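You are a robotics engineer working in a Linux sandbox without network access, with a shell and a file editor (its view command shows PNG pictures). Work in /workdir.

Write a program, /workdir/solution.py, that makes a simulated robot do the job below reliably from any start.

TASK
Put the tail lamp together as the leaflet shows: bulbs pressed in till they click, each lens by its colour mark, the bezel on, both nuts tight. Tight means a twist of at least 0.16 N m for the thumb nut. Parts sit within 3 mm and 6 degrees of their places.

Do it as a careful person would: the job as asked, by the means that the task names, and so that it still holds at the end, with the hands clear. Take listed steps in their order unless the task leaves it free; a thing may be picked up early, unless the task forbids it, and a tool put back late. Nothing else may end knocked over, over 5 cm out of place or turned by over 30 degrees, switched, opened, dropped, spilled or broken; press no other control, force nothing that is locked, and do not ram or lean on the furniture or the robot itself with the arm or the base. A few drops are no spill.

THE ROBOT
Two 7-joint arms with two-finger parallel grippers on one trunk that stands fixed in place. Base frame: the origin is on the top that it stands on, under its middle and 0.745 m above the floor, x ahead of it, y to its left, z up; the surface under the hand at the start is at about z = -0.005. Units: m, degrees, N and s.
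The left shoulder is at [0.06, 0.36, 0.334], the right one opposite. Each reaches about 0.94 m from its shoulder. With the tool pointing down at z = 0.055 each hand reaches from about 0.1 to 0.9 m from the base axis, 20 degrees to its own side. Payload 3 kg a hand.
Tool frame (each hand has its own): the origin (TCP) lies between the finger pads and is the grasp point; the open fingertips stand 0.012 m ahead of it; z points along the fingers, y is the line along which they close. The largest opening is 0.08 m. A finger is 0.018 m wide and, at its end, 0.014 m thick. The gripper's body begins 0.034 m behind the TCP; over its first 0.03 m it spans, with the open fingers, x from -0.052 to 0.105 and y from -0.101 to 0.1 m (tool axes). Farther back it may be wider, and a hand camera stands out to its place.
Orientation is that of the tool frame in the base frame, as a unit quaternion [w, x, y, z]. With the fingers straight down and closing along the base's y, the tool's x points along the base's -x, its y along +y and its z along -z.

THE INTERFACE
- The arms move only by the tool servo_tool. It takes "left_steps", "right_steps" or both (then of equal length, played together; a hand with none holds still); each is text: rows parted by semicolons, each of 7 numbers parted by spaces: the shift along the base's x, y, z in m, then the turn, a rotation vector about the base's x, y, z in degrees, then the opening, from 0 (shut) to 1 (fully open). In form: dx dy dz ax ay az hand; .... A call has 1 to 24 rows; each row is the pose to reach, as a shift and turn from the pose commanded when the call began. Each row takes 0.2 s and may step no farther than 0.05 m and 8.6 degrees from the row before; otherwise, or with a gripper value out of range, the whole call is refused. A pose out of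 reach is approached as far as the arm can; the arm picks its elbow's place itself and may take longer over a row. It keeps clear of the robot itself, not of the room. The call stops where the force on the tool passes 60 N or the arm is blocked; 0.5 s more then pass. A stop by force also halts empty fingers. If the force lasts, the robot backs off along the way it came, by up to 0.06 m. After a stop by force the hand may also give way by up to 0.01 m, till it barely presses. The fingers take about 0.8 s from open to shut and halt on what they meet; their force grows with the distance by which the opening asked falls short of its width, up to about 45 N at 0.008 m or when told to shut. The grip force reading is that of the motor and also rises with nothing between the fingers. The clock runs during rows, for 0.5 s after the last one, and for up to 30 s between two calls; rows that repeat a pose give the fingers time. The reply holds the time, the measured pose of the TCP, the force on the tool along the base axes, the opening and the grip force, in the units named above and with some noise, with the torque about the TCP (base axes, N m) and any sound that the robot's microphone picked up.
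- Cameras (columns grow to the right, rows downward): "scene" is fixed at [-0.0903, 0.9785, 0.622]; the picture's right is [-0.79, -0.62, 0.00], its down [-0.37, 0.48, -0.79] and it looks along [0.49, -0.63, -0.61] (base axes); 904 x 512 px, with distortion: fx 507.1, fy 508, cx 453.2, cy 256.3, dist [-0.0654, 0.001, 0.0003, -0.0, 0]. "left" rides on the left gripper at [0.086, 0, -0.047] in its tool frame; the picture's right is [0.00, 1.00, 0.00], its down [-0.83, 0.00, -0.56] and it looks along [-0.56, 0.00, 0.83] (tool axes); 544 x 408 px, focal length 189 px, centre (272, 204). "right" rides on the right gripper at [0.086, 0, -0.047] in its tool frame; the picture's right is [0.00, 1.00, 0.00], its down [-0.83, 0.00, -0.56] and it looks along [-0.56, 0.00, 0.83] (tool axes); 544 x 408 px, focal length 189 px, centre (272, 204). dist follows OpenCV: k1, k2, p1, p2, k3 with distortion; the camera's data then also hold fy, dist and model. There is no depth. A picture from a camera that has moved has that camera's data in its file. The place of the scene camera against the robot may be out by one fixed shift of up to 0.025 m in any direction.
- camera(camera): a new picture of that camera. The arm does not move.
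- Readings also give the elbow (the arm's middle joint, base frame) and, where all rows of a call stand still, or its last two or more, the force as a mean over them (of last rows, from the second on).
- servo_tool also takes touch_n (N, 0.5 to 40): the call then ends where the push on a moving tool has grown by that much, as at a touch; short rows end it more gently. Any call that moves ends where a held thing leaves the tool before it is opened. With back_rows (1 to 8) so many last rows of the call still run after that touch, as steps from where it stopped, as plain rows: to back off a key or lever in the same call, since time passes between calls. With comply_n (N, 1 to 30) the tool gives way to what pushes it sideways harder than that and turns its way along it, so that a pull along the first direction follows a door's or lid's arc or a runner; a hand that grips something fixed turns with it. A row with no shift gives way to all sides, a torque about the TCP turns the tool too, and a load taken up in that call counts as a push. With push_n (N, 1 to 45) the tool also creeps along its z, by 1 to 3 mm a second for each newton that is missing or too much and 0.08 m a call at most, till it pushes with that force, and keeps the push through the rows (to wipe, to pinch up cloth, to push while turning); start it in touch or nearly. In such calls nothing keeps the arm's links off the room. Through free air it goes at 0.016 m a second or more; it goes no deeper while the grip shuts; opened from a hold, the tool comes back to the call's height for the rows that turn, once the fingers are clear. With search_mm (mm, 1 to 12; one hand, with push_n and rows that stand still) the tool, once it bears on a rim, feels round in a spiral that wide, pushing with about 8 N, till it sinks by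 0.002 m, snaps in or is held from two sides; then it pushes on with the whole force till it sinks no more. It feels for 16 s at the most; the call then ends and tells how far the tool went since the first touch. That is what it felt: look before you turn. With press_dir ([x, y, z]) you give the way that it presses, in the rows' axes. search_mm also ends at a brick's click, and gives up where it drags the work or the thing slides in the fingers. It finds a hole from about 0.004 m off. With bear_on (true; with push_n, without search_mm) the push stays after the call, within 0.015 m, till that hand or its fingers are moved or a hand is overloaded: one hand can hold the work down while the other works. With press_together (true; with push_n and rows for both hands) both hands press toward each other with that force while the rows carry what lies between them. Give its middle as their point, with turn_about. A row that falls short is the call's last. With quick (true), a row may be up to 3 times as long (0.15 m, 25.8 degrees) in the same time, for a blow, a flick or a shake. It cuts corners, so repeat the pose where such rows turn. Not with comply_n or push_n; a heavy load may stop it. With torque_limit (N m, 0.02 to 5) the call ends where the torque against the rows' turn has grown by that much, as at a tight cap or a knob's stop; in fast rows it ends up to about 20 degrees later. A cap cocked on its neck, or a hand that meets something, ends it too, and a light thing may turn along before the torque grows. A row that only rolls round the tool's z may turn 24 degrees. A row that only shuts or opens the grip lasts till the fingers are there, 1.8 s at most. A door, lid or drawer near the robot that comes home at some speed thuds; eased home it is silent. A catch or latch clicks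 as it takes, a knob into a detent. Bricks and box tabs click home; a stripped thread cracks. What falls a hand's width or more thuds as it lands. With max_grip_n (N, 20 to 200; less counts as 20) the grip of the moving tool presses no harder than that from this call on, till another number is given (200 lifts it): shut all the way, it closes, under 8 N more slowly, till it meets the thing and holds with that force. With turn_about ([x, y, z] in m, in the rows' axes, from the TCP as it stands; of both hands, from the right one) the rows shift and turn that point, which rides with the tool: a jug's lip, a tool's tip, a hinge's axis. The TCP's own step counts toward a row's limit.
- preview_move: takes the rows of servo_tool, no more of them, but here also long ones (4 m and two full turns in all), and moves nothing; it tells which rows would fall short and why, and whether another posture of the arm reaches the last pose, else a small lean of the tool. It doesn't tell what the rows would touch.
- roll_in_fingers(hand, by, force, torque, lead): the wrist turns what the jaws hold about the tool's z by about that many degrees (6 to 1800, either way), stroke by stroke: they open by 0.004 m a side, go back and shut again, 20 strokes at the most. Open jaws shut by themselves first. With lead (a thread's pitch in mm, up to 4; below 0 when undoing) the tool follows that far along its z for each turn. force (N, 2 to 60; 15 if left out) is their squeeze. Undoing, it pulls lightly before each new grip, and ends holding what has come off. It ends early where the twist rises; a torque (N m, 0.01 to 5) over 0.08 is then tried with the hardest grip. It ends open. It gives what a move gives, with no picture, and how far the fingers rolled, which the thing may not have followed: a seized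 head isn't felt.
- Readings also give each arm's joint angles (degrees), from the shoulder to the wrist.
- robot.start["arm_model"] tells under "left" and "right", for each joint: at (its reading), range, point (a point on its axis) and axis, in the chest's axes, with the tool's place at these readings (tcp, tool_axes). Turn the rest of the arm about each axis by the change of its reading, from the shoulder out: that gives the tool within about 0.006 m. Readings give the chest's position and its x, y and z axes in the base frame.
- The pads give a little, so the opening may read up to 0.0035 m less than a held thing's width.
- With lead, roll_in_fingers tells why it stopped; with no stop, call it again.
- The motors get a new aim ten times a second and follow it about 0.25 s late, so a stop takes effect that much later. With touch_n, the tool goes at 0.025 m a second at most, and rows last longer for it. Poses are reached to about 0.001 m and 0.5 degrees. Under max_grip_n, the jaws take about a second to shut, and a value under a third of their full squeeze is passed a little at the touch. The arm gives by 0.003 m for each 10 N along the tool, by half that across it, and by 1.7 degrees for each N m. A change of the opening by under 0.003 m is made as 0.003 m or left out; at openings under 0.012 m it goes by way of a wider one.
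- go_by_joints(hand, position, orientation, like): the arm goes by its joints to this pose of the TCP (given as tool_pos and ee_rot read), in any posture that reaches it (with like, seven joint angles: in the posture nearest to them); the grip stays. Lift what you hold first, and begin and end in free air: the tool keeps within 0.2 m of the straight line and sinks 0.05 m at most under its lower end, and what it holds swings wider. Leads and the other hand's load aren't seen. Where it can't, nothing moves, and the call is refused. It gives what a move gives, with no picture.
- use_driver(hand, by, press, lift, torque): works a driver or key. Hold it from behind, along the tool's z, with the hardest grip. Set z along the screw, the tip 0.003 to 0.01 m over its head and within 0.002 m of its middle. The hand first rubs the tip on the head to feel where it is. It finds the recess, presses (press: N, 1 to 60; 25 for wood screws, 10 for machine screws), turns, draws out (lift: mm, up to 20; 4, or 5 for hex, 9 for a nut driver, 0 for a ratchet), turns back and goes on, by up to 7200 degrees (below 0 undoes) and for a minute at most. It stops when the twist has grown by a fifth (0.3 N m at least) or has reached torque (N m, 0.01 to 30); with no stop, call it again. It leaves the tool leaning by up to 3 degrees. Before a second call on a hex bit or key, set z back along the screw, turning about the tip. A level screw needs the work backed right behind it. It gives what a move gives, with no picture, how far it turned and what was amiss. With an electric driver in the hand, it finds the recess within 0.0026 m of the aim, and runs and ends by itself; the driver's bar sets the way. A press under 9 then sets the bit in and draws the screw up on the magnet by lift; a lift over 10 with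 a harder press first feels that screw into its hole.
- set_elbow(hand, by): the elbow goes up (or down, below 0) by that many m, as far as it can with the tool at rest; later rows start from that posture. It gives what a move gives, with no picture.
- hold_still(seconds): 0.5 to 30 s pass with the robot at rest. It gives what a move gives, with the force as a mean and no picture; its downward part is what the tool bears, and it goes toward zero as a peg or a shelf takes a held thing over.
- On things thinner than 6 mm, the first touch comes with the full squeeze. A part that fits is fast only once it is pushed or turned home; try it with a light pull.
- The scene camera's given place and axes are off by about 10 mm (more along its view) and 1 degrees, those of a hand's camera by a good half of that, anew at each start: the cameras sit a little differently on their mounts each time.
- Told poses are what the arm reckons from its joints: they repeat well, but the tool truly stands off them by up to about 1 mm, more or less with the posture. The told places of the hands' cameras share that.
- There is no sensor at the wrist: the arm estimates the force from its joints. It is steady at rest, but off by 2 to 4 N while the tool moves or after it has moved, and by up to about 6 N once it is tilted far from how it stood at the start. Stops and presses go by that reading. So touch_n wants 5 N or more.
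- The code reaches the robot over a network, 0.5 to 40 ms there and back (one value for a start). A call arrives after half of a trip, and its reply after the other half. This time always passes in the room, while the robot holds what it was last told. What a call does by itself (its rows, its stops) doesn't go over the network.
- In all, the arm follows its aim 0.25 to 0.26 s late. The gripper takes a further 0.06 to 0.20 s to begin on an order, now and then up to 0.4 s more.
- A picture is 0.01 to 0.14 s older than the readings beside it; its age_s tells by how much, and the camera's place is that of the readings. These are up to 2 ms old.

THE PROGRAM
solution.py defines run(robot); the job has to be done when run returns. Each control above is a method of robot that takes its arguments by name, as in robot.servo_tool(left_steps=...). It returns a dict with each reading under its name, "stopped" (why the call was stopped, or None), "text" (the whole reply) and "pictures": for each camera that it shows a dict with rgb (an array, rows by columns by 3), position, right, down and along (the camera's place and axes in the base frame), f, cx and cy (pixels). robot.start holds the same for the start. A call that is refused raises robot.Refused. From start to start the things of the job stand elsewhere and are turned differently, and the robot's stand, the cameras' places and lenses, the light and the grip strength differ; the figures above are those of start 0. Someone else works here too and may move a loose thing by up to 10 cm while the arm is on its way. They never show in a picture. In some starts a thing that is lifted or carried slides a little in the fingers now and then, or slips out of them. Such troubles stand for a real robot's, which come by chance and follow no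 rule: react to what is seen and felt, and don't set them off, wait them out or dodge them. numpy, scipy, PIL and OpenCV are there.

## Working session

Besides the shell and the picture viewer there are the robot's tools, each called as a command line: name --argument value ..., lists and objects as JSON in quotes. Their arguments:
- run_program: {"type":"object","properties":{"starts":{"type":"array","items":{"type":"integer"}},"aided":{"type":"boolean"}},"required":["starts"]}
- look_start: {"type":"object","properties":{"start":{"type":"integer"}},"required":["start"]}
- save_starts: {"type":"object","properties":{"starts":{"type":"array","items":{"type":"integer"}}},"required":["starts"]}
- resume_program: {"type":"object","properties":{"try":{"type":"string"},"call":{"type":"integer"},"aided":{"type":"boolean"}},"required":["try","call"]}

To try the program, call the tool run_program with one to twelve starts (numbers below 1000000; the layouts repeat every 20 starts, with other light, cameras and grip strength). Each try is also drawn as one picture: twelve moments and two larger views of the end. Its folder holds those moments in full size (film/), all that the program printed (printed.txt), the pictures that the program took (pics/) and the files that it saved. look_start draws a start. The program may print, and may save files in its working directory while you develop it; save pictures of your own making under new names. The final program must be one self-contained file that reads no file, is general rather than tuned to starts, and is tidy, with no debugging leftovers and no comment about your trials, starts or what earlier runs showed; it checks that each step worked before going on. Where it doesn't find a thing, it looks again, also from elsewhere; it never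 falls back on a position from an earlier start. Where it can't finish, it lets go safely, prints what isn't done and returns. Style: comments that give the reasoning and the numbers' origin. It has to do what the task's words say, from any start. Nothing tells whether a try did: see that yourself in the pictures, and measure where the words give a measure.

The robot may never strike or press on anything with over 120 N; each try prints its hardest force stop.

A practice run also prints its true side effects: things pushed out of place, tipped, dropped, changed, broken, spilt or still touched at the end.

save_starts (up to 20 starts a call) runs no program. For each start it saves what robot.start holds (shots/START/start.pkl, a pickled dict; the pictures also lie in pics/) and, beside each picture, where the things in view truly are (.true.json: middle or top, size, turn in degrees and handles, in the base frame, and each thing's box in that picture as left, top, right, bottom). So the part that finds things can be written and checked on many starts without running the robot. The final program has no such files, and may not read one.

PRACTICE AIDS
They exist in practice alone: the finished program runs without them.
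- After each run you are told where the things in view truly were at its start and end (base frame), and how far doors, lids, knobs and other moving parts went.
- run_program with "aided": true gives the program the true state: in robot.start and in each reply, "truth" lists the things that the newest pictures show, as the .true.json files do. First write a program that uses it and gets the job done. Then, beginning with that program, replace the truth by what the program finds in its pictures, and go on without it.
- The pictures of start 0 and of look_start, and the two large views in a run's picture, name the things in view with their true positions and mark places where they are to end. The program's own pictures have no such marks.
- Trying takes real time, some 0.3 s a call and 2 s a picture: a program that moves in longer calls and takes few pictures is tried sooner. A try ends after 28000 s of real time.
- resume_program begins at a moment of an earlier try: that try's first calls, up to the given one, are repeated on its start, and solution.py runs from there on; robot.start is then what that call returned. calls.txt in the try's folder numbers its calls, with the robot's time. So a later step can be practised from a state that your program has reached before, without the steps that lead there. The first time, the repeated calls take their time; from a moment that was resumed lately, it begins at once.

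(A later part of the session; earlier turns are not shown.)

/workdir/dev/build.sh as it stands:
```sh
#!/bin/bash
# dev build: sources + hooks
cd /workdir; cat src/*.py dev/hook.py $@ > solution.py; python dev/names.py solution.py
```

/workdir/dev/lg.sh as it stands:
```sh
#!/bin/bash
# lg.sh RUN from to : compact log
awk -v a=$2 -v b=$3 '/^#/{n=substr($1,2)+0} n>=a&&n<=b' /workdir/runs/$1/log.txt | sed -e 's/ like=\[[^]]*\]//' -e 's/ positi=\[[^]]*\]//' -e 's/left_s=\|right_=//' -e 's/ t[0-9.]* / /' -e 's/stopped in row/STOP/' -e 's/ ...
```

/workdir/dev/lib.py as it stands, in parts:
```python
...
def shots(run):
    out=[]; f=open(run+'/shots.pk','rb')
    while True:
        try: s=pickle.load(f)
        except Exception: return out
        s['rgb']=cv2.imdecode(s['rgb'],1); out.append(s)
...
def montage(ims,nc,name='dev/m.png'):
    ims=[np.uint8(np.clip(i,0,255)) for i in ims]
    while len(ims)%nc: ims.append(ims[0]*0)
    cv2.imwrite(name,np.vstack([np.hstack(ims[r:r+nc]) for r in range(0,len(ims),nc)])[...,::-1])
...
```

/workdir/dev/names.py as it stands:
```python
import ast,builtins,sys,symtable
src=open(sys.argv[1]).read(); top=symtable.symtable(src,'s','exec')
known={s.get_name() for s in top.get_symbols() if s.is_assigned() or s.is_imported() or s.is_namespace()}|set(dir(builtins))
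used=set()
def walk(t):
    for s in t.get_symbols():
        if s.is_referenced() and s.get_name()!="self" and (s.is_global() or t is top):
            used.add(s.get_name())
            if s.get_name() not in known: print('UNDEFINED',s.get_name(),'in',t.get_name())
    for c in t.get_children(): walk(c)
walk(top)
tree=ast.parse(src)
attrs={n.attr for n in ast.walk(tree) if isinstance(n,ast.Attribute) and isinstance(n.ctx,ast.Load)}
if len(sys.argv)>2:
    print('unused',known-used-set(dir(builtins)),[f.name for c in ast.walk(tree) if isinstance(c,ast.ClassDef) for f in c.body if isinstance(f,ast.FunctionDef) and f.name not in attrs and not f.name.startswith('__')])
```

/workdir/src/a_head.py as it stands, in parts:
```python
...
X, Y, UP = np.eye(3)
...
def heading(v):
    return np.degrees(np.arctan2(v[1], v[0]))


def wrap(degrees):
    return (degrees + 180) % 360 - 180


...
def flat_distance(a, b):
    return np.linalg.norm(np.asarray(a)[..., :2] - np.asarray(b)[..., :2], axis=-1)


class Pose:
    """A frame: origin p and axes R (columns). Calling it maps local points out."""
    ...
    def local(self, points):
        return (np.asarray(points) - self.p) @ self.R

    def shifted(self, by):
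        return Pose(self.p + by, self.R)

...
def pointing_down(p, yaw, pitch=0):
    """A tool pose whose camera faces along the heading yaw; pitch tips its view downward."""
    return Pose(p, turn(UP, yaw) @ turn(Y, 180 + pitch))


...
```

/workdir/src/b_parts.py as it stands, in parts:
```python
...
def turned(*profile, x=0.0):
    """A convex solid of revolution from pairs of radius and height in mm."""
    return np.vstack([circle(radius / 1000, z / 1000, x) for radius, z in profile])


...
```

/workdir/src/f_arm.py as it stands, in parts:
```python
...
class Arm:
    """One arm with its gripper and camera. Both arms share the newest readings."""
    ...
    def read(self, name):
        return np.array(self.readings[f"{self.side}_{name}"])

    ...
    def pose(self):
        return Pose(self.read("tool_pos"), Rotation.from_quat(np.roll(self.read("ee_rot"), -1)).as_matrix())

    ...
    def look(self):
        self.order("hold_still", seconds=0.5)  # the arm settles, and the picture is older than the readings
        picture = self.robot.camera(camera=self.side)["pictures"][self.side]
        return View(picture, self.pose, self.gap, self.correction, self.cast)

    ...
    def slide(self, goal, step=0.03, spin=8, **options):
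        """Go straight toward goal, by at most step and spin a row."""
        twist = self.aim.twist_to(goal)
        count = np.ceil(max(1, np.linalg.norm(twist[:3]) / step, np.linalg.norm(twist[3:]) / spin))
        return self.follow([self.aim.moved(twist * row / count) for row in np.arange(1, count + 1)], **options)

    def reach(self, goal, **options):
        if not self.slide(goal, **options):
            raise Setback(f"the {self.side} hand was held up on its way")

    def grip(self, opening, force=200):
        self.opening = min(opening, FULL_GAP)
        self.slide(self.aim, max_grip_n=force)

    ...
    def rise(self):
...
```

```bash
cd /workdir && dev/lg.sh 030_start12 355 376 200 | cut -c1-170; cat > dev/x.py <<'E'
exec(open('dev/lib.py').read())
ims=[]
for run,idx in (('runs/030_start12',(45,46,47)),('runs/030_start5',(72,73,74))):
    S=shots(run)
    for i in idx:
        ims.append(S[i]['rgb']); p=Pose(*S[i]['pose']); print(run,i,[(t['name'],(p.local(t['centre'])*1e3).round(1),t['tilt']) for t in S[i]['truth'] if 'lens' in t['name'] and t['centre'][2]>.06])
montage(ims,3)
E
python dev/x.py
```

```text
#355 l 1x[-0.0004 0.0005 -0 0 0 0 0.78] -> [0.3166 0.5492 0.1148] F[0.8 -0.8 0.7] Tz0.07 g0.0616/0.0 q[-76 18 47 140 154 -30 -38]  head pan, tilt: [32.9, 64.2]
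#356 l 1x[0 0 0 0 0 0 0.78] max_gr=200 -> [0.3166 0.5492 0.1147] F[0.9 -0.8 0.7] Tz0.08 g0.0616/0.1 q[-76 18 47 140 154 -30 -38]  head pan, tilt: [32.9, 64.2]
#357 l 15x[0 0 -0.0446 0 0 0 0.78] touch_=6 -> [0.3163 0.5496 0.0703] F[1.0 0.1 0.2] Tz0.21 g0.0616/0.0 q[-66 23 38 141 145 -25 -28]  head pan, tilt: [32.9, 64.2]
#359 shot 43
  follow 0.79 [0.1 0.1 0.3]
    truth white lens [0.317, 0.549, 0.026] err [-0.7  0.5  1.2] tilt 0 0.1 yaw -88.0 -7.2
#360 l 1x[0.0001 0.0001 0 0 0 0 0.78] -> [0.3163 0.5495 0.0701] F[0.9 0.1 0.4] Tz0.2 g0.0616/0.1 q[-66 23 38 141 145 -25 -28]  head pan, tilt: [32.9, 64.2]
#361 l 13x[0 0 -0.0381 0 0 0 0.78] touch_=6 -> [0.3163 0.5495 0.0322] F[1.1 -1.6 0.4] Tz0.25 g0.0616/0.0 q[-57 28 30 141 138 -20 -20]  head pan, tilt: [32.9, 64.2]
#362 l 1x[0 0 0 0 0 0 0] max_gr=30 -> [0.3163 0.5495 0.0322] F[1.0 -1.5 0.5] Tz0.25 g0.0456/30.1 q[-57 28 30 141 138 -20 -20]  head pan, tilt: [32.9, 64.2]
#363 l 5x[0 0 0.0827 0 0 0 0] -> [0.3165 0.549 0.1153] F[0.5 -1.6 -2.2] Tz-0.01 g0.0456/30.5 q[-77 18 48 140 153 -30 -37]  head pan, tilt: [32.9, 64.2]
#364 l 2x[-0.0433 -0.032 0.0051 0 0 0 0] -> [0.2727 0.5175 0.1198] F[3.1 -0.6 -0.6] Tz-0.01 g0.0456/30.6 q[-86 9 55 150 162 -26 -46]  head pan, tilt: [32.9, 64.2]
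#365 go_by l -> [0.2235 0.151 0.1204] F[2.2 0.0 -0.3] Tz0.07 g0.0456/29.7 q[0 10 58 150 160 -26 -62]  head pan, tilt: [32.9, 64.2]
#366 l 2x[0.0259 -0.0331 -0.0063 0.18 0.12 -0 0] -> [0.249 0.1186 0.1132] F[-0.7 -1.2 -2.4] Tz0.09 g0.0456/29.9 q[10 17 49 143 153 -29 -55]  head pan, tilt: [32.9, 64.2]
#368 shot 44
  held 0.62 [0.2 0.3 5.9] [-0.1  0.2]
    truth white lens [0.249, 0.118, 0.107] err [-0.2  0.2  0.3] tilt 0 0.1 yaw 165.0 -114.4
  body 0.81 [-0.4  0.4 -0.   0.  -0.   0.1]
    truth lamp body [0.29, 0.156, 0.018] err [-0.2  0.6 -0.7] tilt 0 0.0 yaw -137.0 -137.2
#369 l 3x[0 0.0002 -0.0225 0.04 -0.06 0.1 0] -> [0.2487 0.1186 0.0906] F[0.1 -2.0 0.1] Tz0.15 g0.0456/29.9 q[16 20 45 143 147 -26 -49]  head pan, tilt: [32.9, 64.2]
#371 shot 45
  held 0.58 [0.3 0.1 5.7] [-0.1  0.3]
    truth white lens [0.249, 0.118, 0.085] err [-0.5  0.4  0.2] tilt 0 0.2 yaw 165.0 -114.4
  body 0.76 [ 0.1 -0.1 -0.   0.  -0.   0. ]
    truth lamp body [0.29, 0.156, 0.018] err [-0.1  0.5 -0.7] tilt 0 0.0 yaw -137.0 -137.2
#372 l 1x[0.0001 0.0001 -0.0002 0.04 0.05 0.03 0] -> [0.2488 0.1185 0.0909] F[0.4 -2.2 0.2] Tz0.14 g0.0456/29.4 q[16 20 45 143 147 -26 -49]  head pan, tilt: [32.9, 64.2]
#373 l 17x[0 0 -0.051 0 0 0 0] touch_=6 -> [0.2492 0.1185 0.0443] F[0.9 -1.7 1.7] Tz0.13 g0.0456/29.9 q[28 25 34 144 137 -20 -37] STOP 17 changed head pan, tilt: [32.9, 6
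  short 6 0.3 off [-0. -0.]
#374 l 1x[0 0 0 0 0 0 0.69] max_gr=200 -> [0.2491 0.1184 0.0443] F[0.1 -2.6 1.3] Tz0.14 g0.0556/0.0 q[28 25 34 144 137 -20 -37]  head pan, tilt: [32.9, 64.2]
#375 l 4x[0 0 0.0694 0 0 0 0.69] -> [0.2491 0.1184 0.1136] F[1.5 -0.4 -0.8] Tz0.0 g0.0556/0.0 q[8 18 52 143 151 -29 -53]  head pan, tilt: [32.9, 64.2]
#376 l 1x[-0.0004 -0.0001 -0 -0.27 -0.11 0 0.69] -> [0.2492 0.1183 0.1137] F[1.3 -0.9 -0.7] Tz0.01 g0.0556/0.1 q[8 18 52 143 151 -30 -53]  head pan, tilt: [32.9, 64.2]
runs/030_start12 45 [('white lens', array([ 0.2, -0.5,  5.9]), 0)]
runs/030_start12 46 [('white lens', array([0.5, 5.5, 5.7]), 0)]
runs/030_start12 47 [('white lens', array([0.6, 5.3, 5.3]), 25)]
runs/030_start5 72 [('orange lens', array([ 1.3, -0.4,  6. ]), 0)]
runs/030_start5 73 [('orange lens', array([ 1.2, -4.8,  5.7]), 2)]
runs/030_start5 74 [('orange lens', array([ 1.2, -4.5,  5.7]), 25)]
```

View /workdir/dev/m.png

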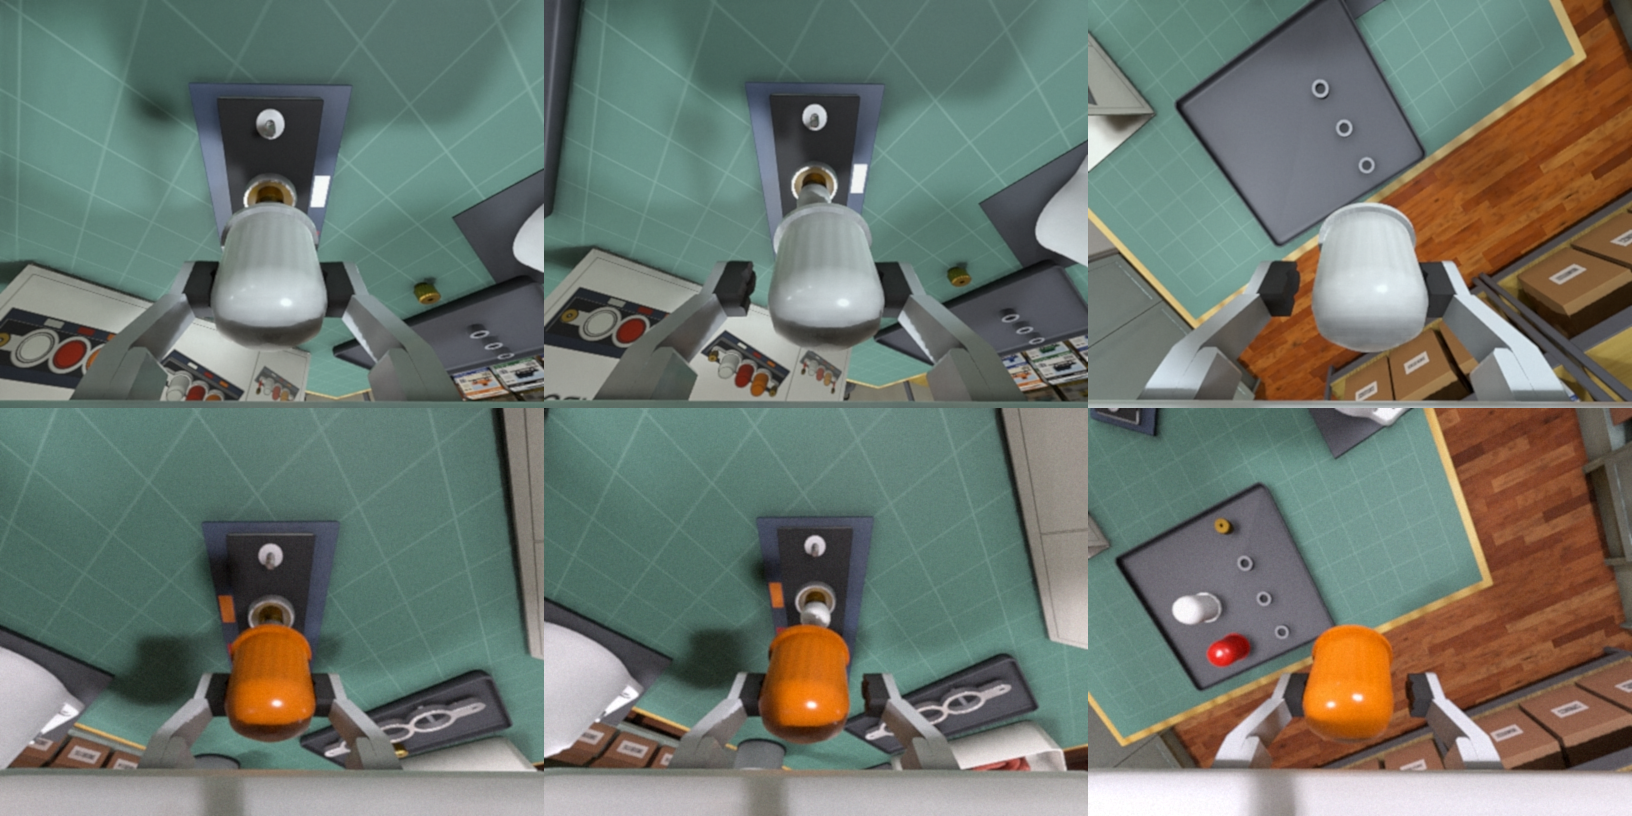

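```bash
cd /workdir && cat > dev/t1.py <<'E'
def _run(robot):
    arm=Arm(robot,'left',dict(robot.start)); arm.opening=0
    def show():
        arm.look(); print('  probe',arm.gap,arm.read('wrist_force'),[(t['name'][:6],(arm.pose.local(t['centre'])*1e3).round(1),t['tilt']) for t in TRUTH['now'] if 'lens' in t['name'] and flat_distance(t['centre'],arm.pose.p)<.03 or 'body' in t['name']])
    show()
    for g in (.0555,.062,.07,.08): arm.grip(g); show()
    arm.rise(); show()
E
dev/build.sh dev/t1.py; grep -n -B3 -A3 "white" runs/030_start7/log.txt | grep -E "short" ; dev/lg.sh 030_start7 466 472 150
```

```text
#467 shot 69
  held 0.7 [0.5 0.6 6.2] [-0.2  0.3]
    truth white lens [0.257, 0.134, 0.083] err [ 0.4 -1.4 -0.3] tilt 1 0.2 yaw 100.0 -163.4
  body 0.85 [-0.2 -0.1 -0.  -0.  -0.  -0. ]
    truth lamp body [0.311, 0.12, 0.015] err [ 0.7 -1.3 -0.3] tilt 0 0.0 yaw 166.0 165.8
#468 l 1x[-0.0001 0 0.0004 0.06 0.04 -0.01 0] -> [0.2571 0.1333 0.0889] F[0.8 0.2 -0.2] Tz-0.01 g0.0455/25.7 q[83 19 -42 144 -148 -25 -1]  
#469 l 17x[0 0 -0.051 0 0 0 0] touch_=6 -> [0.2568 0.1331 0.0413] F[1.5 1.3 1.1] Tz0.03 g0.0455/25.9 q[69 24 -30 145 -138 -19 -13] STOP 17 changed 
  short 6 -0.6 off [-0.2  0.2]
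#470 l 1x[0 0 0 0 0 0 0.69] max_gr=200 -> [0.2566 0.1333 0.0413] F[1.3 2.4 1.5] Tz0.05 g0.0554/0.1 q[69 24 -30 145 -138 -19 -13]  
#471 l 4x[0 0 0.0717 0 0 0 0.69] -> [0.257 0.1339 0.1132] F[0.3 1.9 -0.3] Tz-0.08 g0.0554/0.0 q[90 16 -48 144 -154 -28 5]  
#472 l 1x[0.0003 -0.0007 0.0001 0.22 -0.25 0 0.69] -> [0.2575 0.1328 0.1126] F[0.9 2.6 0.2] Tz-0.1 g0.0554/0.1 q[91 16 -49 144 -154 -28 6]  
```

resume_program --try "runs/030_start12" --call 373 --aided true

```text
start 12: the program ran to its end; ended at 553 s after 17 calls; force stops 0; side effects: lamp lens white is still touched; picture: runs/031_start12/film.png
truly, at the start (base frame, m): lamp body middle [0.29, 0.156, 0.018], turned -138.0 degrees; orange lens middle [0.31, 0.464, 0.026], turned -88.0 degrees; red lens middle [0.304, 0.634, 0.026], turned -88.0 degrees; white lens middle [0.317, 0.549, 0.026], turned -88.0 degrees; chrome bezel middle [0.337, -0.109, 0.014], turned 2.0 degrees; pearl bulb middle [0.142, 0.602, 0.014], turned -132.0 degrees; pearl bulb middle [0.181, 0.559, 0.014], turned 77.0 degrees; pearl bulb middle [0.229, 0.531, 0.014], turned 127.0 degrees; thumb nut middle [0.223, 0.349, 0.008], turned 131.0 degrees; thumb nut middle [0.319, -0.184, 0.012], turned -88.0 degrees; tail lamp leaflet middle [0.568, 0.21, 0.131], turned -84.0 degrees; black parts tray middle [0.267, 0.547, 0.006], turned -88.0 degrees; black parts tray middle [0.338, -0.139, 0.006], turned -88.0 degrees
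truly, at the end (base frame, m): lamp body middle [0.286, 0.16, 0.018], turned -140.0 degrees; orange lens middle [0.329, 0.196, 0.038], turned 173.0 degrees; red lens middle [0.287, 0.16, 0.038], turned -58.0 degrees; white lens middle [0.237, 0.13, 0.107], turned 165.0 degrees; chrome bezel middle [0.337, -0.109, 0.014], turned 2.0 degrees; pearl bulb middle [0.243, 0.124, 0.035], turned 52.0 degrees; thumb nut middle [0.223, 0.349, 0.008], turned 131.0 degrees; thumb nut middle [0.319, -0.184, 0.012], turned -88.0 degrees; black parts tray middle [0.338, -0.139, 0.006], turned -88.0 degrees; tail lamp leaflet middle [0.568, 0.21, 0.131], turned -84.0 degrees; red t-shirt middle [0.344, -0.378, 0.028], its own corners (two of the hem, then the upper outer ends) [[0.367, -0.386, 0.004], [0.337, -0.375, 0.055], [0.244, -0.387, 0.004], [0.439, -0.365, 0.004]], the middle of its top edge [0.244, -0.301, 0.006], 23% lying open; shallow basket middle [0.344, -0.365, 0.024], turned 6.0 degrees; black parts tray middle [0.267, 0.547, 0.006], turned -88.0 degrees
calls 17 shots 6 cpu 0
```

resume_program --try "runs/030_start5" --call 400 --aided true

```text
start 5: the program ran to its end; ended at 626 s after 17 calls; force stops 0; side effects: lamp lens orange is still touched; picture: runs/032_start5/film.png
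truly, at the start (base frame, m): lamp body middle [0.328, 0.159, 0.014], turned -135.0 degrees; orange lens middle [0.461, 0.455, 0.023], turned -96.0 degrees; red lens middle [0.477, 0.624, 0.023], turned -96.0 degrees; white lens middle [0.479, 0.538, 0.023], turned -96.0 degrees; chrome bezel middle [0.343, -0.086, 0.01], turned -2.0 degrees; pearl bulb middle [0.399, 0.661, 0.01], turned 160.0 degrees; pearl bulb middle [0.366, 0.555, 0.01], turned -10.0 degrees; pearl bulb middle [0.371, 0.514, 0.02], turned -96.0 degrees; thumb nut middle [0.365, 0.451, 0.008], turned -96.0 degrees; thumb nut middle [0.321, -0.16, 0.008], turned -92.0 degrees; tail lamp leaflet middle [0.637, 0.154, 0.128], turned -94.0 degrees; black parts tray middle [0.429, 0.543, 0.002], turned -96.0 degrees; black parts tray middle [0.342, -0.116, 0.002], turned -92.0 degrees
truly, at the end (base frame, m): lamp body middle [0.325, 0.163, 0.014], turned -132.0 degrees; orange lens middle [0.355, 0.211, 0.109], turned 157.0 degrees; red lens middle [0.477, 0.624, 0.023], turned -96.0 degrees; chrome bezel middle [0.343, -0.086, 0.01], turned -2.0 degrees; pearl bulb middle [0.288, 0.121, 0.032], turned -32.0 degrees; pearl bulb middle [0.325, 0.163, 0.032], turned -146.0 degrees; pearl bulb middle [0.363, 0.204, 0.032], turned 174.0 degrees; thumb nut middle [0.365, 0.451, 0.008], turned -95.0 degrees; thumb nut middle [0.321, -0.16, 0.008], turned -92.0 degrees; tail lamp leaflet middle [0.637, 0.154, 0.128], turned -94.0 degrees; black parts tray middle [0.342, -0.116, 0.002], turned -92.0 degrees; black parts tray middle [0.429, 0.543, 0.002], turned -95.0 degrees; red t-shirt middle [0.31, -0.363, 0.024], its own corners (two of the hem, then the upper outer ends) [[0.331, -0.376, 0.001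], [0.303, -0.359, 0.052], [0.211, -0.352, 0.0], [0.406, -0.369, 0.0]], the middle of its top edge [0.227, -0.268, 0.003], 23% lying open; shallow basket middle [0.313, -0.35, 0.02], turned -6.0 degrees
calls 17 shots 6 cpu 0
```

```bash
cd /workdir && grep -h probe runs/03[12]_*/log.txt
```

```text
  probe 0.0456 [ 0.9 -1.5  1.2] [('lamp b', array([-55.1,  -0.5,  26.5]), 0), ('white ', array([ 0.8, -0.4,  5.4]), 0)]
  probe 0.0556 [ 0.7 -2.2  0.6] [('lamp b', array([-55.2,  -0.5,  26.5]), 0), ('white ', array([0.8, 3.9, 2.4]), 8)]
  probe 0.0616 [ 1.1 -1.   0.3] [('lamp b', array([-55.3,  -0.3,  26.5]), 0), ('white ', array([0.8, 6.8, 1.5]), 10)]
  probe 0.0696 [ 1.8 -3.6 -0.4] [('lamp b', array([-55.4,   2.1,  26.7]), 0), ('white ', array([ 0.8, 10.7,  1.7]), 10)]
  probe 0.0796 [ 2.6 -4.5 -1.9] [('lamp b', array([-55.3,   6.5,  26.9]), 0), ('white ', array([ 0.9, 14.9,  1.9]), 10)]
  probe 0.08 [ 0.6 -1.9 -0.3] [('lamp b', array([-55.5,   5.6,  95.3]), 0), ('white ', array([ 0.7, 17. ,  6.2]), 0)]
  probe 0.0451 [1.  0.4 1.4] [('lamp b', array([-55.3,  -0.5,  27.6]), 0), ('orange', array([1.2, 0.1, 6.4]), 0)]
  probe 0.0552 [ 0.7 -0.2  2. ] [('lamp b', array([-55.2,  -0.7,  27.6]), 0), ('orange', array([ 0.6, -3.7,  3.4]), 7)]
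  probe 0.062 [ 0.3 -0.3  1.3] [('lamp b', array([-55.1,  -0.8,  27.5]), 0), ('orange', array([ 0.7, -6.6,  2.3]), 10)]
  probe 0.0695 [ 3.3 -1.4  1.1] [('lamp b', array([-55.6,  -3.7,  27.4]), 0), ('orange', array([  0.4, -10.8,   2.6]), 10)]
  probe 0.0788 [ 5.8 -1.4  1.5] [('lamp b', array([-55. ,  -6.8,  27.9]), 0), ('orange', array([  0.9, -15.2,   1.8]), 11)]
  probe 0.0796 [1.4 1.5 0. ] [('lamp b', array([-54.6,  -6.4, 100.7]), 0), ('orange', array([  0.4, -17.9,   5.5]), 1)]
```

```bash
cd /workdir && cat > dev/t1.py <<'E'
def _run(robot):
    arm=Arm(robot,'left',dict(robot.start)); arm.opening=0
    def show():
        arm.look(); print('  probe',arm.gap,arm.read('wrist_force'),[(t['name'][:6],(arm.pose.local(t['centre'])*1e3).round(1),t['tilt'],round(wrap(t['yaw']-heading(arm.pose.R[:,1])))) for t in TRUTH['now'] if 'lens' in t['name'] and flat_distance(t['centre'],arm.pose.p)<.03])
    show()
    arm.grip(.056); show()
    arm.rise(); show()
E
dev/build.sh dev/t1.py
cat > dev/x.py <<'E'
exec(open('dev/lib.py').read())
import re
nums=lambda s:[float(x) for x in re.findall(r'-?\d+\.?\d*',s)]
rows=[]
for run in sorted(glob.glob('runs/02[45]*')+glob.glob('runs/030*')):
    S=shots(run); L=open(run+'/log.txt').read().split('\n'); last=None
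    for i,l in enumerate(L):
        if ' shot ' in l and L[i+1].startswith('  held') and 'lens' in L[i+2] and 'short' in L[i+7]:
            k=int(l.split()[2]); s=S[k]; p=Pose(*s['pose']); t=min([t for t in s['truth'] if 'lens' in t['name']],key=lambda t:np.linalg.norm(t['centre']-p.p))
            t2=[u for u in S[k+1]['truth'] if u['name']==t['name']][0]
            g=[re.search(r' g(\S+)',L[i+j])[1] for j in (5,6)]
            print(run[5:],t['name'][:5],(p.local(t['centre'])*1e3).round(1),round(wrap(t['yaw']-heading(p.R[:,1])))%180,g,'STUCK'*(t2['centre'][2]>.07))
E
python dev/x.py
```

```text
024_start0 orang [ 0.4 -0.   5.2] 24 ['0.0457/26.8', '0.0457/27.1'] 
024_start0 red l [-0.1 -0.3  5.6] 174 ['0.0457/26.9', '0.0457/26.8'] 
024_start0 white [ 0.5 -0.1  5.5] 4 ['0.0459/27.0', '0.0459/26.6'] 
024_start1 orang [ 0.9 -0.2  5.3] 37 ['0.0458/31.6', '0.0458/31.9'] 
024_start1 red l [ 1.3 -0.   4.8] 16 ['0.0446/31.5', '0.0444/31.7'] 
024_start1 white [ 0.5 -0.3  6. ] 7 ['0.0458/31.8', '0.0458/32.1'] 
024_start2 orang [0.6 1.9 6.1] 46 ['0.0446/28.2', '0.0446/28.0'] 
024_start2 red l [-0.   1.3  5.6] 176 ['0.0459/27.9', '0.0459/27.6'] 
024_start2 white [-0.5  0.4  6.2] 176 ['0.0459/27.9', '0.0459/28.0'] 
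024_start3 orang [1.1 0.2 5.3] 47 ['0.0446/30.3', '0.0443/28.4'] 
024_start3 red l [ 1.  -0.7  4.8] 177 ['0.0461/29.8', '0.0461/29.9'] 
024_start3 white [ 0.4 -0.5  5.4] 16 ['0.0446/29.5', '0.0446/29.4'] 
025_start10 orang [1.  0.3 5.4] 30 ['0.046/26.4', '0.046/27.1'] 
025_start10 red l [ 0.9 -0.   4.8] 10 ['0.0452/27.5', '0.0452/26.8'] 
025_start10 white [0.6 0.4 5.2] 10 ['0.0452/26.6', '0.0452/26.6'] 
025_start4 orang [ 2.2 -0.2  4.9] 42 ['0.045/27.4', '0.045/27.6'] 
025_start4 red l [1.5 0.2 5.4] 32 ['0.0459/28.3', '0.0459/27.9'] 
025_start4 white [1.5 0.8 4.9] 21 ['0.0453/28.0', '0.0453/27.9'] 
025_start6 orang [ 0.8 -0.2  5.3] 66 ['0.0459/32.7', '0.0459/33.5'] 
025_start6 red l [1.  0.1 4.3] 15 ['0.0445/33.2', '0.0445/33.0'] 
025_start6 white [ 0.7 -0.1  5.7] 26 ['0.0459/32.4', '0.0459/33.2'] 
025_start7 orang [0.5 0.8 6.5] 44 ['0.0444/25.8', '0.0444/25.1'] 
025_start7 red l [1.3 1.1 5.5] 14 ['0.0444/25.7', '0.0444/26.0'] 
025_start7 white [ 0.  -0.7  5.7] 24 ['0.0458/25.5', '0.0458/25.7'] 
025_start8 orang [1.9 0.2 5.3] 23 ['0.0456/31.0', '0.0454/31.0'] 
025_start8 red l [0.6 0.6 5.5] 173 ['0.0456/30.4', '0.0456/30.7'] 
025_start8 white [-0.5  0.9  5.2] 3 ['0.0459/26.9', '0.0459/26.6'] 
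025_start9 orang [0.9 0.3 5.4] 17 ['0.0449/29.2', '0.0447/28.9'] 
025_start9 red l [ 0.7 -0.2  5.1] 17 ['0.0449/29.2', '0.0447/28.9'] 
025_start9 white [-0.2 -0.2  5. ] 8 ['0.0455/29.2', '0.0455/29.8'] 
030_start10 orang [ 1.2 -0.3  4.7] 20 ['0.0452/26.7', '0.0452/26.4'] 
030_start10 red l [ 0.8 -0.5  5.1] 10 ['0.0452/26.9', '0.0452/26.7'] 
030_start10 white [-0.   0.1  5.6] 11 ['0.0452/26.7', '0.0452/27.2'] 
030_start11 orang [ 1.5 -0.2  4.8] 34 ['0.0458/27.4', '0.0458/27.4'] 
030_start11 red l [ 0.9 -0.7  4.2] 174 ['0.0458/27.5', '0.0458/27.9'] 
030_start11 white [0.2 1.  4.8] 15 ['0.0444/27.2', '0.0444/27.1'] 
030_start12 orang [0.1 0.5 5.7] 43 ['0.0448/29.8', '0.0448/29.5'] 
030_start12 red l [0.7 0.1 5.3] 172 ['0.0456/29.6', '0.0456/29.6'] 
030_start12 white [ 0.2 -0.5  5.9] 32 ['0.0456/29.4', '0.0456/29.9'] STUCK
030_start13 orang [-0.6  0.7  6.2] 41 ['0.0449/31.6', '0.0449/31.9'] 
030_start13 red l [-0.2  0.7  6.1] 170 ['0.0449/31.2', '0.0449/31.8'] 
030_start13 white [0.2 0.7 6.8] 11 ['0.0449/31.7', '0.0449/32.2'] 
030_start5 orang [ 1.3 -0.4  6. ] 21 ['0.0451/31.6', '0.0451/32.8'] STUCK
030_start7 orang [1.  0.6 5.4] 11 ['0.0452/26.1', '0.0449/25.4'] 
030_start7 red l [1.8 0.8 5.5] 14 ['0.0444/26.0', '0.0444/25.3'] 
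030_start7 white [-0.2 -0.7  5.9] 24 ['0.0455/25.7', '0.0455/25.9'] STUCK
```

resume_program --try "runs/030_start12" --call 362 --aided true

```text
start 12: the program ran to its end; ended at 532 s after 8 calls; force stops 0; side effects: lamp lens white is still touched; picture: runs/033_start12/film.png
truly, at the start (base frame, m): lamp body middle [0.29, 0.156, 0.018], turned -138.0 degrees; orange lens middle [0.31, 0.464, 0.026], turned -88.0 degrees; red lens middle [0.304, 0.634, 0.026], turned -88.0 degrees; white lens middle [0.317, 0.549, 0.026], turned -88.0 degrees; chrome bezel middle [0.337, -0.109, 0.014], turned 2.0 degrees; pearl bulb middle [0.142, 0.602, 0.014], turned -132.0 degrees; pearl bulb middle [0.181, 0.559, 0.014], turned 77.0 degrees; pearl bulb middle [0.229, 0.531, 0.014], turned 127.0 degrees; thumb nut middle [0.223, 0.349, 0.008], turned 131.0 degrees; thumb nut middle [0.319, -0.184, 0.012], turned -88.0 degrees; tail lamp leaflet middle [0.568, 0.21, 0.131], turned -84.0 degrees; black parts tray middle [0.267, 0.547, 0.006], turned -88.0 degrees; black parts tray middle [0.338, -0.139, 0.006], turned -88.0 degrees
truly, at the end (base frame, m): lamp body middle [0.29, 0.156, 0.018], turned -137.0 degrees; orange lens middle [0.331, 0.194, 0.038], turned 175.0 degrees; red lens middle [0.29, 0.156, 0.038], turned -56.0 degrees; white lens middle [0.314, 0.544, 0.109], turned -88.0 degrees; chrome bezel middle [0.337, -0.109, 0.014], turned 2.0 degrees; pearl bulb middle [0.249, 0.118, 0.035], turned 54.0 degrees; thumb nut middle [0.223, 0.349, 0.008], turned 131.0 degrees; thumb nut middle [0.319, -0.184, 0.012], turned -88.0 degrees; black parts tray middle [0.267, 0.547, 0.006], turned -88.0 degrees; red t-shirt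 middle [0.344, -0.378, 0.028], its own corners (two of the hem, then the upper outer ends) [[0.367, -0.386, 0.004], [0.337, -0.375, 0.055], [0.244, -0.387, 0.004], [0.439, -0.365, 0.004]], the middle of its top edge [0.244, -0.301, 0.006], 23% lying open; shallow basket middle [0.344, -0.365, 0.024], turned 6.0 degrees; tail lamp leaflet middle [0.568, 0.21, 0.131], turned -84.0 degrees
calls 8 shots 3 cpu 0
```

```bash
cd /workdir && grep -h probe runs/033_*/log.txt
```

```text
  probe 0.0456 [ 1.1 -1.6  0.5] [('white ', array([0.8, 0.2, 6.3]), 0, 32)]
  probe 0.0556 [ 1.  -0.9  0.1] [('white ', array([0.2, 5.2, 5.3]), 0, 32)]
  probe 0.0556 [ 0.3 -0.4 -1.5] [('white ', array([0.8, 5.6, 5.6]), 0, 32)]
```

```bash
cd /workdir && cat > dev/t1.py <<'E'
def _run(robot):
    arm=Arm(robot,'left',dict(robot.start)); arm.opening=0; home=arm.pose
    def show(tag=''):
        arm.look(); r=[((arm.pose.local(t['centre'])*1e3).round(1),t['tilt'],round(wrap(t['yaw']-heading(arm.pose.R[:,1])))) for t in TRUTH['now'] if 'lens' in t['name'] and flat_distance(t['centre'],arm.pose.p)<.04]
        print('  probe',tag,arm.gap,arm.read('wrist_force'),r); return abs(r[0][0][1])>3
    def test(tag):
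        arm.grip(0,20); arm.grip(.056); return show(tag)
    if not test('regrip'): return
    arm.grip(0,200); show('hard'); arm.grip(.056)
    if not show('hard open'): return
    arm.slide(home.shifted(-.008*UP),step=.002); show('down8')
    if not test('at down8'): return
    arm.slide(home.shifted(-.014*UP),step=.002); show('down14')
    arm.slide(arm.aim.turned(20),spin=4); show('rolled')
    if not test('at rolled'): return
    arm.rise(); show('up')
E
dev/build.sh dev/t1.py
```

```text
(no output)
```

resume_program --try "runs/030_start12" --call 362 --aided true

```text
start 12: the program ran to its end; ended at 553 s after 30 calls; force stops 0; side effects: lamp lens white is still touched; picture: runs/034_start12/film.png
truly, at the start (base frame, m): lamp body middle [0.29, 0.156, 0.018], turned -138.0 degrees; orange lens middle [0.31, 0.464, 0.026], turned -88.0 degrees; red lens middle [0.304, 0.634, 0.026], turned -88.0 degrees; white lens middle [0.317, 0.549, 0.026], turned -88.0 degrees; chrome bezel middle [0.337, -0.109, 0.014], turned 2.0 degrees; pearl bulb middle [0.142, 0.602, 0.014], turned -132.0 degrees; pearl bulb middle [0.181, 0.559, 0.014], turned 77.0 degrees; pearl bulb middle [0.229, 0.531, 0.014], turned 127.0 degrees; thumb nut middle [0.223, 0.349, 0.008], turned 131.0 degrees; thumb nut middle [0.319, -0.184, 0.012], turned -88.0 degrees; tail lamp leaflet middle [0.568, 0.21, 0.131], turned -84.0 degrees; black parts tray middle [0.267, 0.547, 0.006], turned -88.0 degrees; black parts tray middle [0.338, -0.139, 0.006], turned -88.0 degrees
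truly, at the end (base frame, m): lamp body middle [0.29, 0.156, 0.018], turned -137.0 degrees; orange lens middle [0.331, 0.194, 0.038], turned 175.0 degrees; red lens middle [0.29, 0.156, 0.038], turned -56.0 degrees; white lens middle [0.316, 0.545, 0.109], turned -68.0 degrees; chrome bezel middle [0.337, -0.109, 0.014], turned 2.0 degrees; pearl bulb middle [0.249, 0.118, 0.035], turned 54.0 degrees; thumb nut middle [0.223, 0.349, 0.008], turned 131.0 degrees; thumb nut middle [0.319, -0.184, 0.012], turned -88.0 degrees; black parts tray middle [0.267, 0.547, 0.006], turned -88.0 degrees; red t-shirt middle [0.344, -0.378, 0.028], its own corners (two of the hem, then the upper outer ends) [[0.367, -0.386, 0.004], [0.337, -0.375, 0.055], [0.244, -0.387, 0.004], [0.439, -0.365, 0.004]], the middle of its top edge [0.244, -0.301, 0.006], 23% lying open; shallow basket middle [0.344, -0.365, 0.024], turned 6.0 degrees; tail lamp leaflet middle [0.568, 0.21, 0.131], turned -84.0 degrees
calls 30 shots 9 cpu 0
```

```bash
cd /workdir && grep -h probe runs/034_*/log.txt; cat > dev/x.py <<'E'
exec(open('dev/lib.py').read())
S=shots('runs/030_start12')
ims=[cv2.resize(np.uint8(255*(S[i]['rgb'][245:325,a:a+80]/255)**.55),None,fx=8,fy=8,interpolation=cv2.INTER_CUBIC) for i,a in ((46,160),(46,305))]
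montage(ims,2)
E
python dev/x.py
```

```text
  probe regrip 0.0556 [ 0.8 -1.7  0.7] [(array([0.2, 5.2, 5.3]), 0, 32)]
  probe hard 0.0456 [ 0.8 -1.8  0.8] [(array([0.8, 0.2, 5.3]), 0, 32)]
  probe hard open 0.0556 [ 1.6 -2.   0.7] [(array([0.2, 5.2, 5.3]), 0, 32)]
  probe down8 0.0556 [-0.1 -1.7 26.1] [(array([0.1, 5.1, 6. ]), 0, 32)]
  probe at down8 0.0556 [ 1.  -0.2 -0.7] [(array([-0.1,  4.8,  5.1]), 0, 32)]
  probe down14 0.0564 [-1.4 -4.3 42.7] [(array([0.7, 4.5, 5.7]), 0, 32)]
  probe rolled 0.056 [-6.1  0.2 41.1] [(array([0.2, 5.4, 5.9]), 0, 32)]
  probe at rolled 0.056 [ 0.2 -1.3 -0.6] [(array([0.1, 4.8, 5. ]), 0, 32)]
  probe up 0.056 [ 1.  -1.8 -1.1] [(array([0.5, 4.7, 5.5]), 1, 32)]
```

View /workdir/dev/m.png

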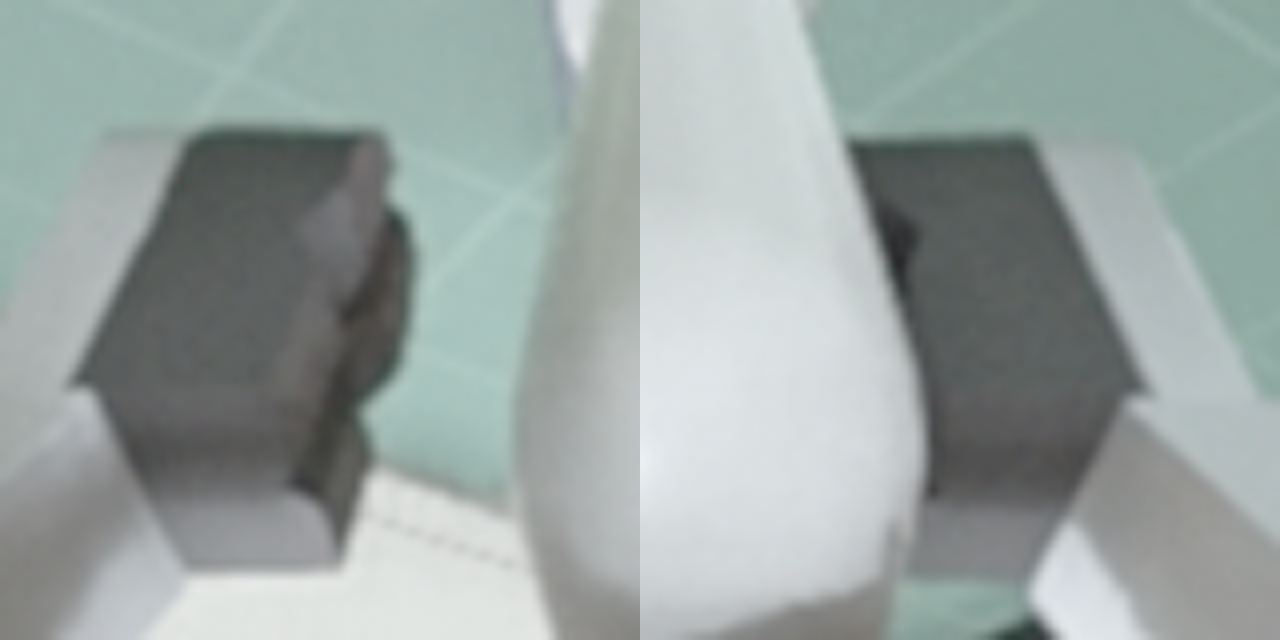

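```bash
cd /workdir && cat > dev/t1.py <<'E'
MODE,SEED,N='base',1,70
def _run(robot):
    arm=Arm(robot,'left',dict(robot.start)); arm.opening=.062; home=arm.pose
    rng=np.random.default_rng(SEED)
    def lens():
        robot.camera(camera='left'); return min([t for t in TRUTH['now'] if 'lens' in t['name']],key=lambda t:flat_distance(t['centre'],arm.pose.p))
    t=lens()
    for k in range(N):
        off=rng.normal(size=3)*[.5,.5,.5]; th=rng.uniform(-10,10)
        yaw=heading(home.R[:,1]); yaw+=wrap(12*(t['yaw']-th-yaw))/12
        arm.reach(pointing_down(np.r_[t['centre'][:2],home.p[2]]+off/1e3,yaw-90))
        if MODE=='slow':
            for g in (.0475,.0435): arm.grip(g,20)
        arm.grip(0,20 if MODE!='base' else 30); g=arm.gap
        arm.grip(.062); t=lens(); y=arm.pose.local(t['centre'])[1]*1e3
        print('  probe',k,off.round(1),round(th),g,round(y,1))
        if abs(y)>4: break
E
dev/build.sh dev/t1.py
```

```text
(no output)
```

resume_program --try "runs/030_start12" --call 361 --aided true

```text
start 12: the program ran to its end; ended at 528 s after 5 calls; force stops 0; side effects: lamp lens white is still touched; picture: runs/035_start12/film.png
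truly, at the start (base frame, m): lamp body middle [0.29, 0.156, 0.018], turned -138.0 degrees; orange lens middle [0.31, 0.464, 0.026], turned -88.0 degrees; red lens middle [0.304, 0.634, 0.026], turned -88.0 degrees; white lens middle [0.317, 0.549, 0.026], turned -88.0 degrees; chrome bezel middle [0.337, -0.109, 0.014], turned 2.0 degrees; pearl bulb middle [0.142, 0.602, 0.014], turned -132.0 degrees; pearl bulb middle [0.181, 0.559, 0.014], turned 77.0 degrees; pearl bulb middle [0.229, 0.531, 0.014], turned 127.0 degrees; thumb nut middle [0.223, 0.349, 0.008], turned 131.0 degrees; thumb nut middle [0.319, -0.184, 0.012], turned -88.0 degrees; tail lamp leaflet middle [0.568, 0.21, 0.131], turned -84.0 degrees; black parts tray middle [0.267, 0.547, 0.006], turned -88.0 degrees; black parts tray middle [0.338, -0.139, 0.006], turned -88.0 degrees
truly, at the end (base frame, m): lamp body middle [0.29, 0.156, 0.018], turned -137.0 degrees; orange lens middle [0.331, 0.194, 0.038], turned 175.0 degrees; red lens middle [0.29, 0.156, 0.038], turned -56.0 degrees; white lens middle [0.322, 0.556, 0.027], turned -88.0 degrees; chrome bezel middle [0.337, -0.109, 0.014], turned 2.0 degrees; pearl bulb middle [0.249, 0.118, 0.035], turned 54.0 degrees; thumb nut middle [0.223, 0.349, 0.008], turned 131.0 degrees; thumb nut middle [0.319, -0.184, 0.012], turned -88.0 degrees; black parts tray middle [0.267, 0.547, 0.006], turned -88.0 degrees; red t-shirt middle [0.344, -0.378, 0.028], its own corners (two of the hem, then the upper outer ends) [[0.367, -0.386, 0.004], [0.337, -0.375, 0.055], [0.244, -0.387, 0.004], [0.439, -0.365, 0.004]], the middle of its top edge [0.244, -0.301, 0.006], 23% lying open; shallow basket middle [0.344, -0.365, 0.024], turned 6.0 degrees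; tail lamp leaflet middle [0.568, 0.21, 0.131], turned -84.0 degrees
calls 5 shots 2 cpu 0
```

```bash
cd /workdir && grep -h probe runs/035_*/log.txt | tail -22
```

```text
  probe 0 [0.2 0.4 0.2] 9 0.0452 -8.8
```

```bash
cd /workdir && sed -i "1s/.*/MODE,SEED,N='slow',1,70/" dev/t1.py && dev/build.sh dev/t1.py
```

```text
(no output)
```

resume_program --try "runs/030_start12" --call 361 --aided true

```text
start 12: the program ran to its end; ended at 530 s after 7 calls; force stops 0; side effects: lamp lens white is still touched; picture: runs/036_start12/film.png
truly, at the start (base frame, m): lamp body middle [0.29, 0.156, 0.018], turned -138.0 degrees; orange lens middle [0.31, 0.464, 0.026], turned -88.0 degrees; red lens middle [0.304, 0.634, 0.026], turned -88.0 degrees; white lens middle [0.317, 0.549, 0.026], turned -88.0 degrees; chrome bezel middle [0.337, -0.109, 0.014], turned 2.0 degrees; pearl bulb middle [0.142, 0.602, 0.014], turned -132.0 degrees; pearl bulb middle [0.181, 0.559, 0.014], turned 77.0 degrees; pearl bulb middle [0.229, 0.531, 0.014], turned 127.0 degrees; thumb nut middle [0.223, 0.349, 0.008], turned 131.0 degrees; thumb nut middle [0.319, -0.184, 0.012], turned -88.0 degrees; tail lamp leaflet middle [0.568, 0.21, 0.131], turned -84.0 degrees; black parts tray middle [0.267, 0.547, 0.006], turned -88.0 degrees; black parts tray middle [0.338, -0.139, 0.006], turned -88.0 degrees
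truly, at the end (base frame, m): lamp body middle [0.29, 0.156, 0.018], turned -137.0 degrees; orange lens middle [0.331, 0.194, 0.038], turned 175.0 degrees; red lens middle [0.29, 0.156, 0.038], turned -56.0 degrees; white lens middle [0.322, 0.556, 0.027], turned -88.0 degrees; chrome bezel middle [0.337, -0.109, 0.014], turned 2.0 degrees; pearl bulb middle [0.249, 0.118, 0.035], turned 54.0 degrees; thumb nut middle [0.223, 0.349, 0.008], turned 131.0 degrees; thumb nut middle [0.319, -0.184, 0.012], turned -88.0 degrees; black parts tray middle [0.267, 0.547, 0.006], turned -88.0 degrees; red t-shirt middle [0.344, -0.378, 0.028], its own corners (two of the hem, then the upper outer ends) [[0.367, -0.386, 0.004], [0.337, -0.375, 0.055], [0.244, -0.387, 0.004], [0.439, -0.365, 0.004]], the middle of its top edge [0.244, -0.301, 0.006], 23% lying open; shallow basket middle [0.344, -0.365, 0.024], turned 6.0 degrees; tail lamp leaflet middle [0.568, 0.21, 0.131], turned -84.0 degrees
calls 7 shots 2 cpu 0
```

```bash
cd /workdir && grep -h probe runs/036_*/log.txt | tail -12; sed -i "1s/.*/MODE,SEED,N='base',2,70/" dev/t1.py && dev/build.sh dev/t1.py; dev/lg.sh 036_start12 1 8 150
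```

```text
  probe 0 [0.2 0.4 0.2] 9 0.0452 -8.1
#1 shot 0
#2 l 1x[0.0008 -0.0002 0.0002 0.25 0.04 -7.07 0.78] -> [0.3169 0.5492 0.0323] F[1.6 -1.0 0.5] Tz0.2 g0.0616/0.1 q[-58 28 31 141 135 -20 -24]  head pan
#3 l 1x[0 0 0 0 0 0 0.59] max_gr=20 -> [0.317 0.5492 0.0325] F[1.6 -0.9 0.5] Tz0.2 g0.0476/0.0 q[-58 28 31 141 135 -20 -24]  head pan, tilt: [32.9, 64
#4 l 1x[0 0 0 0 0 0 0.54] max_gr=20 -> [0.3173 0.5494 0.0327] F[0.8 -0.8 -0.5] Tz0.16 g0.0452/19.6 q[-58 28 31 141 135 -20 -24]  head pan, tilt: [32.9
#5 l 1x[0 0 0 0 0 0 0] max_gr=20 -> [0.3173 0.5494 0.0327] F[0.8 -0.8 -0.5] Tz0.15 g0.0452/19.8 q[-58 28 31 141 135 -20 -24]  head pan, tilt: [32.9, 6
#6 l 1x[0 0 0 0 0 0 0.78] max_gr=200 -> [0.3173 0.5494 0.0327] F[0.9 -0.9 -0.4] Tz0.15 g0.062/0.0 q[-58 28 31 141 135 -20 -24]  head pan, tilt: [32.9,
#7 shot 1
  probe 0 [0.2 0.4 0.2] 9 0.0452 -8.1
```

resume_program --try "runs/030_start12" --call 361 --aided true

```text
start 12: the program ran to its end; ended at 541 s after 21 calls; force stops 0; side effects: lamp lens white is still touched; picture: runs/037_start12/film.png
truly, at the start (base frame, m): lamp body middle [0.29, 0.156, 0.018], turned -138.0 degrees; orange lens middle [0.31, 0.464, 0.026], turned -88.0 degrees; red lens middle [0.304, 0.634, 0.026], turned -88.0 degrees; white lens middle [0.317, 0.549, 0.026], turned -88.0 degrees; chrome bezel middle [0.337, -0.109, 0.014], turned 2.0 degrees; pearl bulb middle [0.142, 0.602, 0.014], turned -132.0 degrees; pearl bulb middle [0.181, 0.559, 0.014], turned 77.0 degrees; pearl bulb middle [0.229, 0.531, 0.014], turned 127.0 degrees; thumb nut middle [0.223, 0.349, 0.008], turned 131.0 degrees; thumb nut middle [0.319, -0.184, 0.012], turned -88.0 degrees; tail lamp leaflet middle [0.568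, 0.21, 0.131], turned -84.0 degrees; black parts tray middle [0.267, 0.547, 0.006], turned -88.0 degrees; black parts tray middle [0.338, -0.139, 0.006], turned -88.0 degrees
truly, at the end (base frame, m): lamp body middle [0.29, 0.156, 0.018], turned -137.0 degrees; orange lens middle [0.331, 0.194, 0.038], turned 175.0 degrees; red lens middle [0.29, 0.156, 0.038], turned -56.0 degrees; white lens middle [0.319, 0.554, 0.027], turned -89.0 degrees; chrome bezel middle [0.337, -0.109, 0.014], turned 2.0 degrees; pearl bulb middle [0.249, 0.118, 0.035], turned 54.0 degrees; thumb nut middle [0.223, 0.349, 0.008], turned 131.0 degrees; thumb nut middle [0.319, -0.184, 0.012], turned -88.0 degrees; black parts tray middle [0.267, 0.547, 0.006], turned -88.0 degrees; red t-shirt middle [0.344, -0.378, 0.028], its own corners (two of the hem, then the upper outer ends) [[0.367, -0.386, 0.004], [0.337, -0.375, 0.055], [0.244, -0.387, 0.004], [0.439, -0.365, 0.004]], the middle of its top edge [0.244, -0.301, 0.006], 23% lying open; shallow basket middle [0.344, -0.365, 0.024], turned 6.0 degrees; tail lamp leaflet middle [0.568, 0.21, 0.131], turned -84.0 degrees
calls 21 shots 6 cpu 0
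```

```bash
cd /workdir && grep -h probe runs/037_*/log.txt | tail -22
```

```text
  probe 0 [ 0.1 -0.3 -0.2] -8 0.0456 0.5
  probe 1 [ 0.9  0.6 -0.2] -9 0.0452 0.4
  probe 2 [ 0.1 -0.3  0.5] -7 0.0452 0.1
  probe 3 [-0.2 -0.4  0.2] 3 0.0456 0.2
  probe 4 [ 0.3 -0.3  0.1] -6 0.0456 -7.9
```

```bash
cd /workdir && sed -i "1s/.*/MODE,SEED,N,DZ='base',1,70,-.006/; s/home.p\[2\]\]/home.p[2]+DZ]/" dev/t1.py && dev/build.sh dev/t1.py
```

```text
(no output)
```

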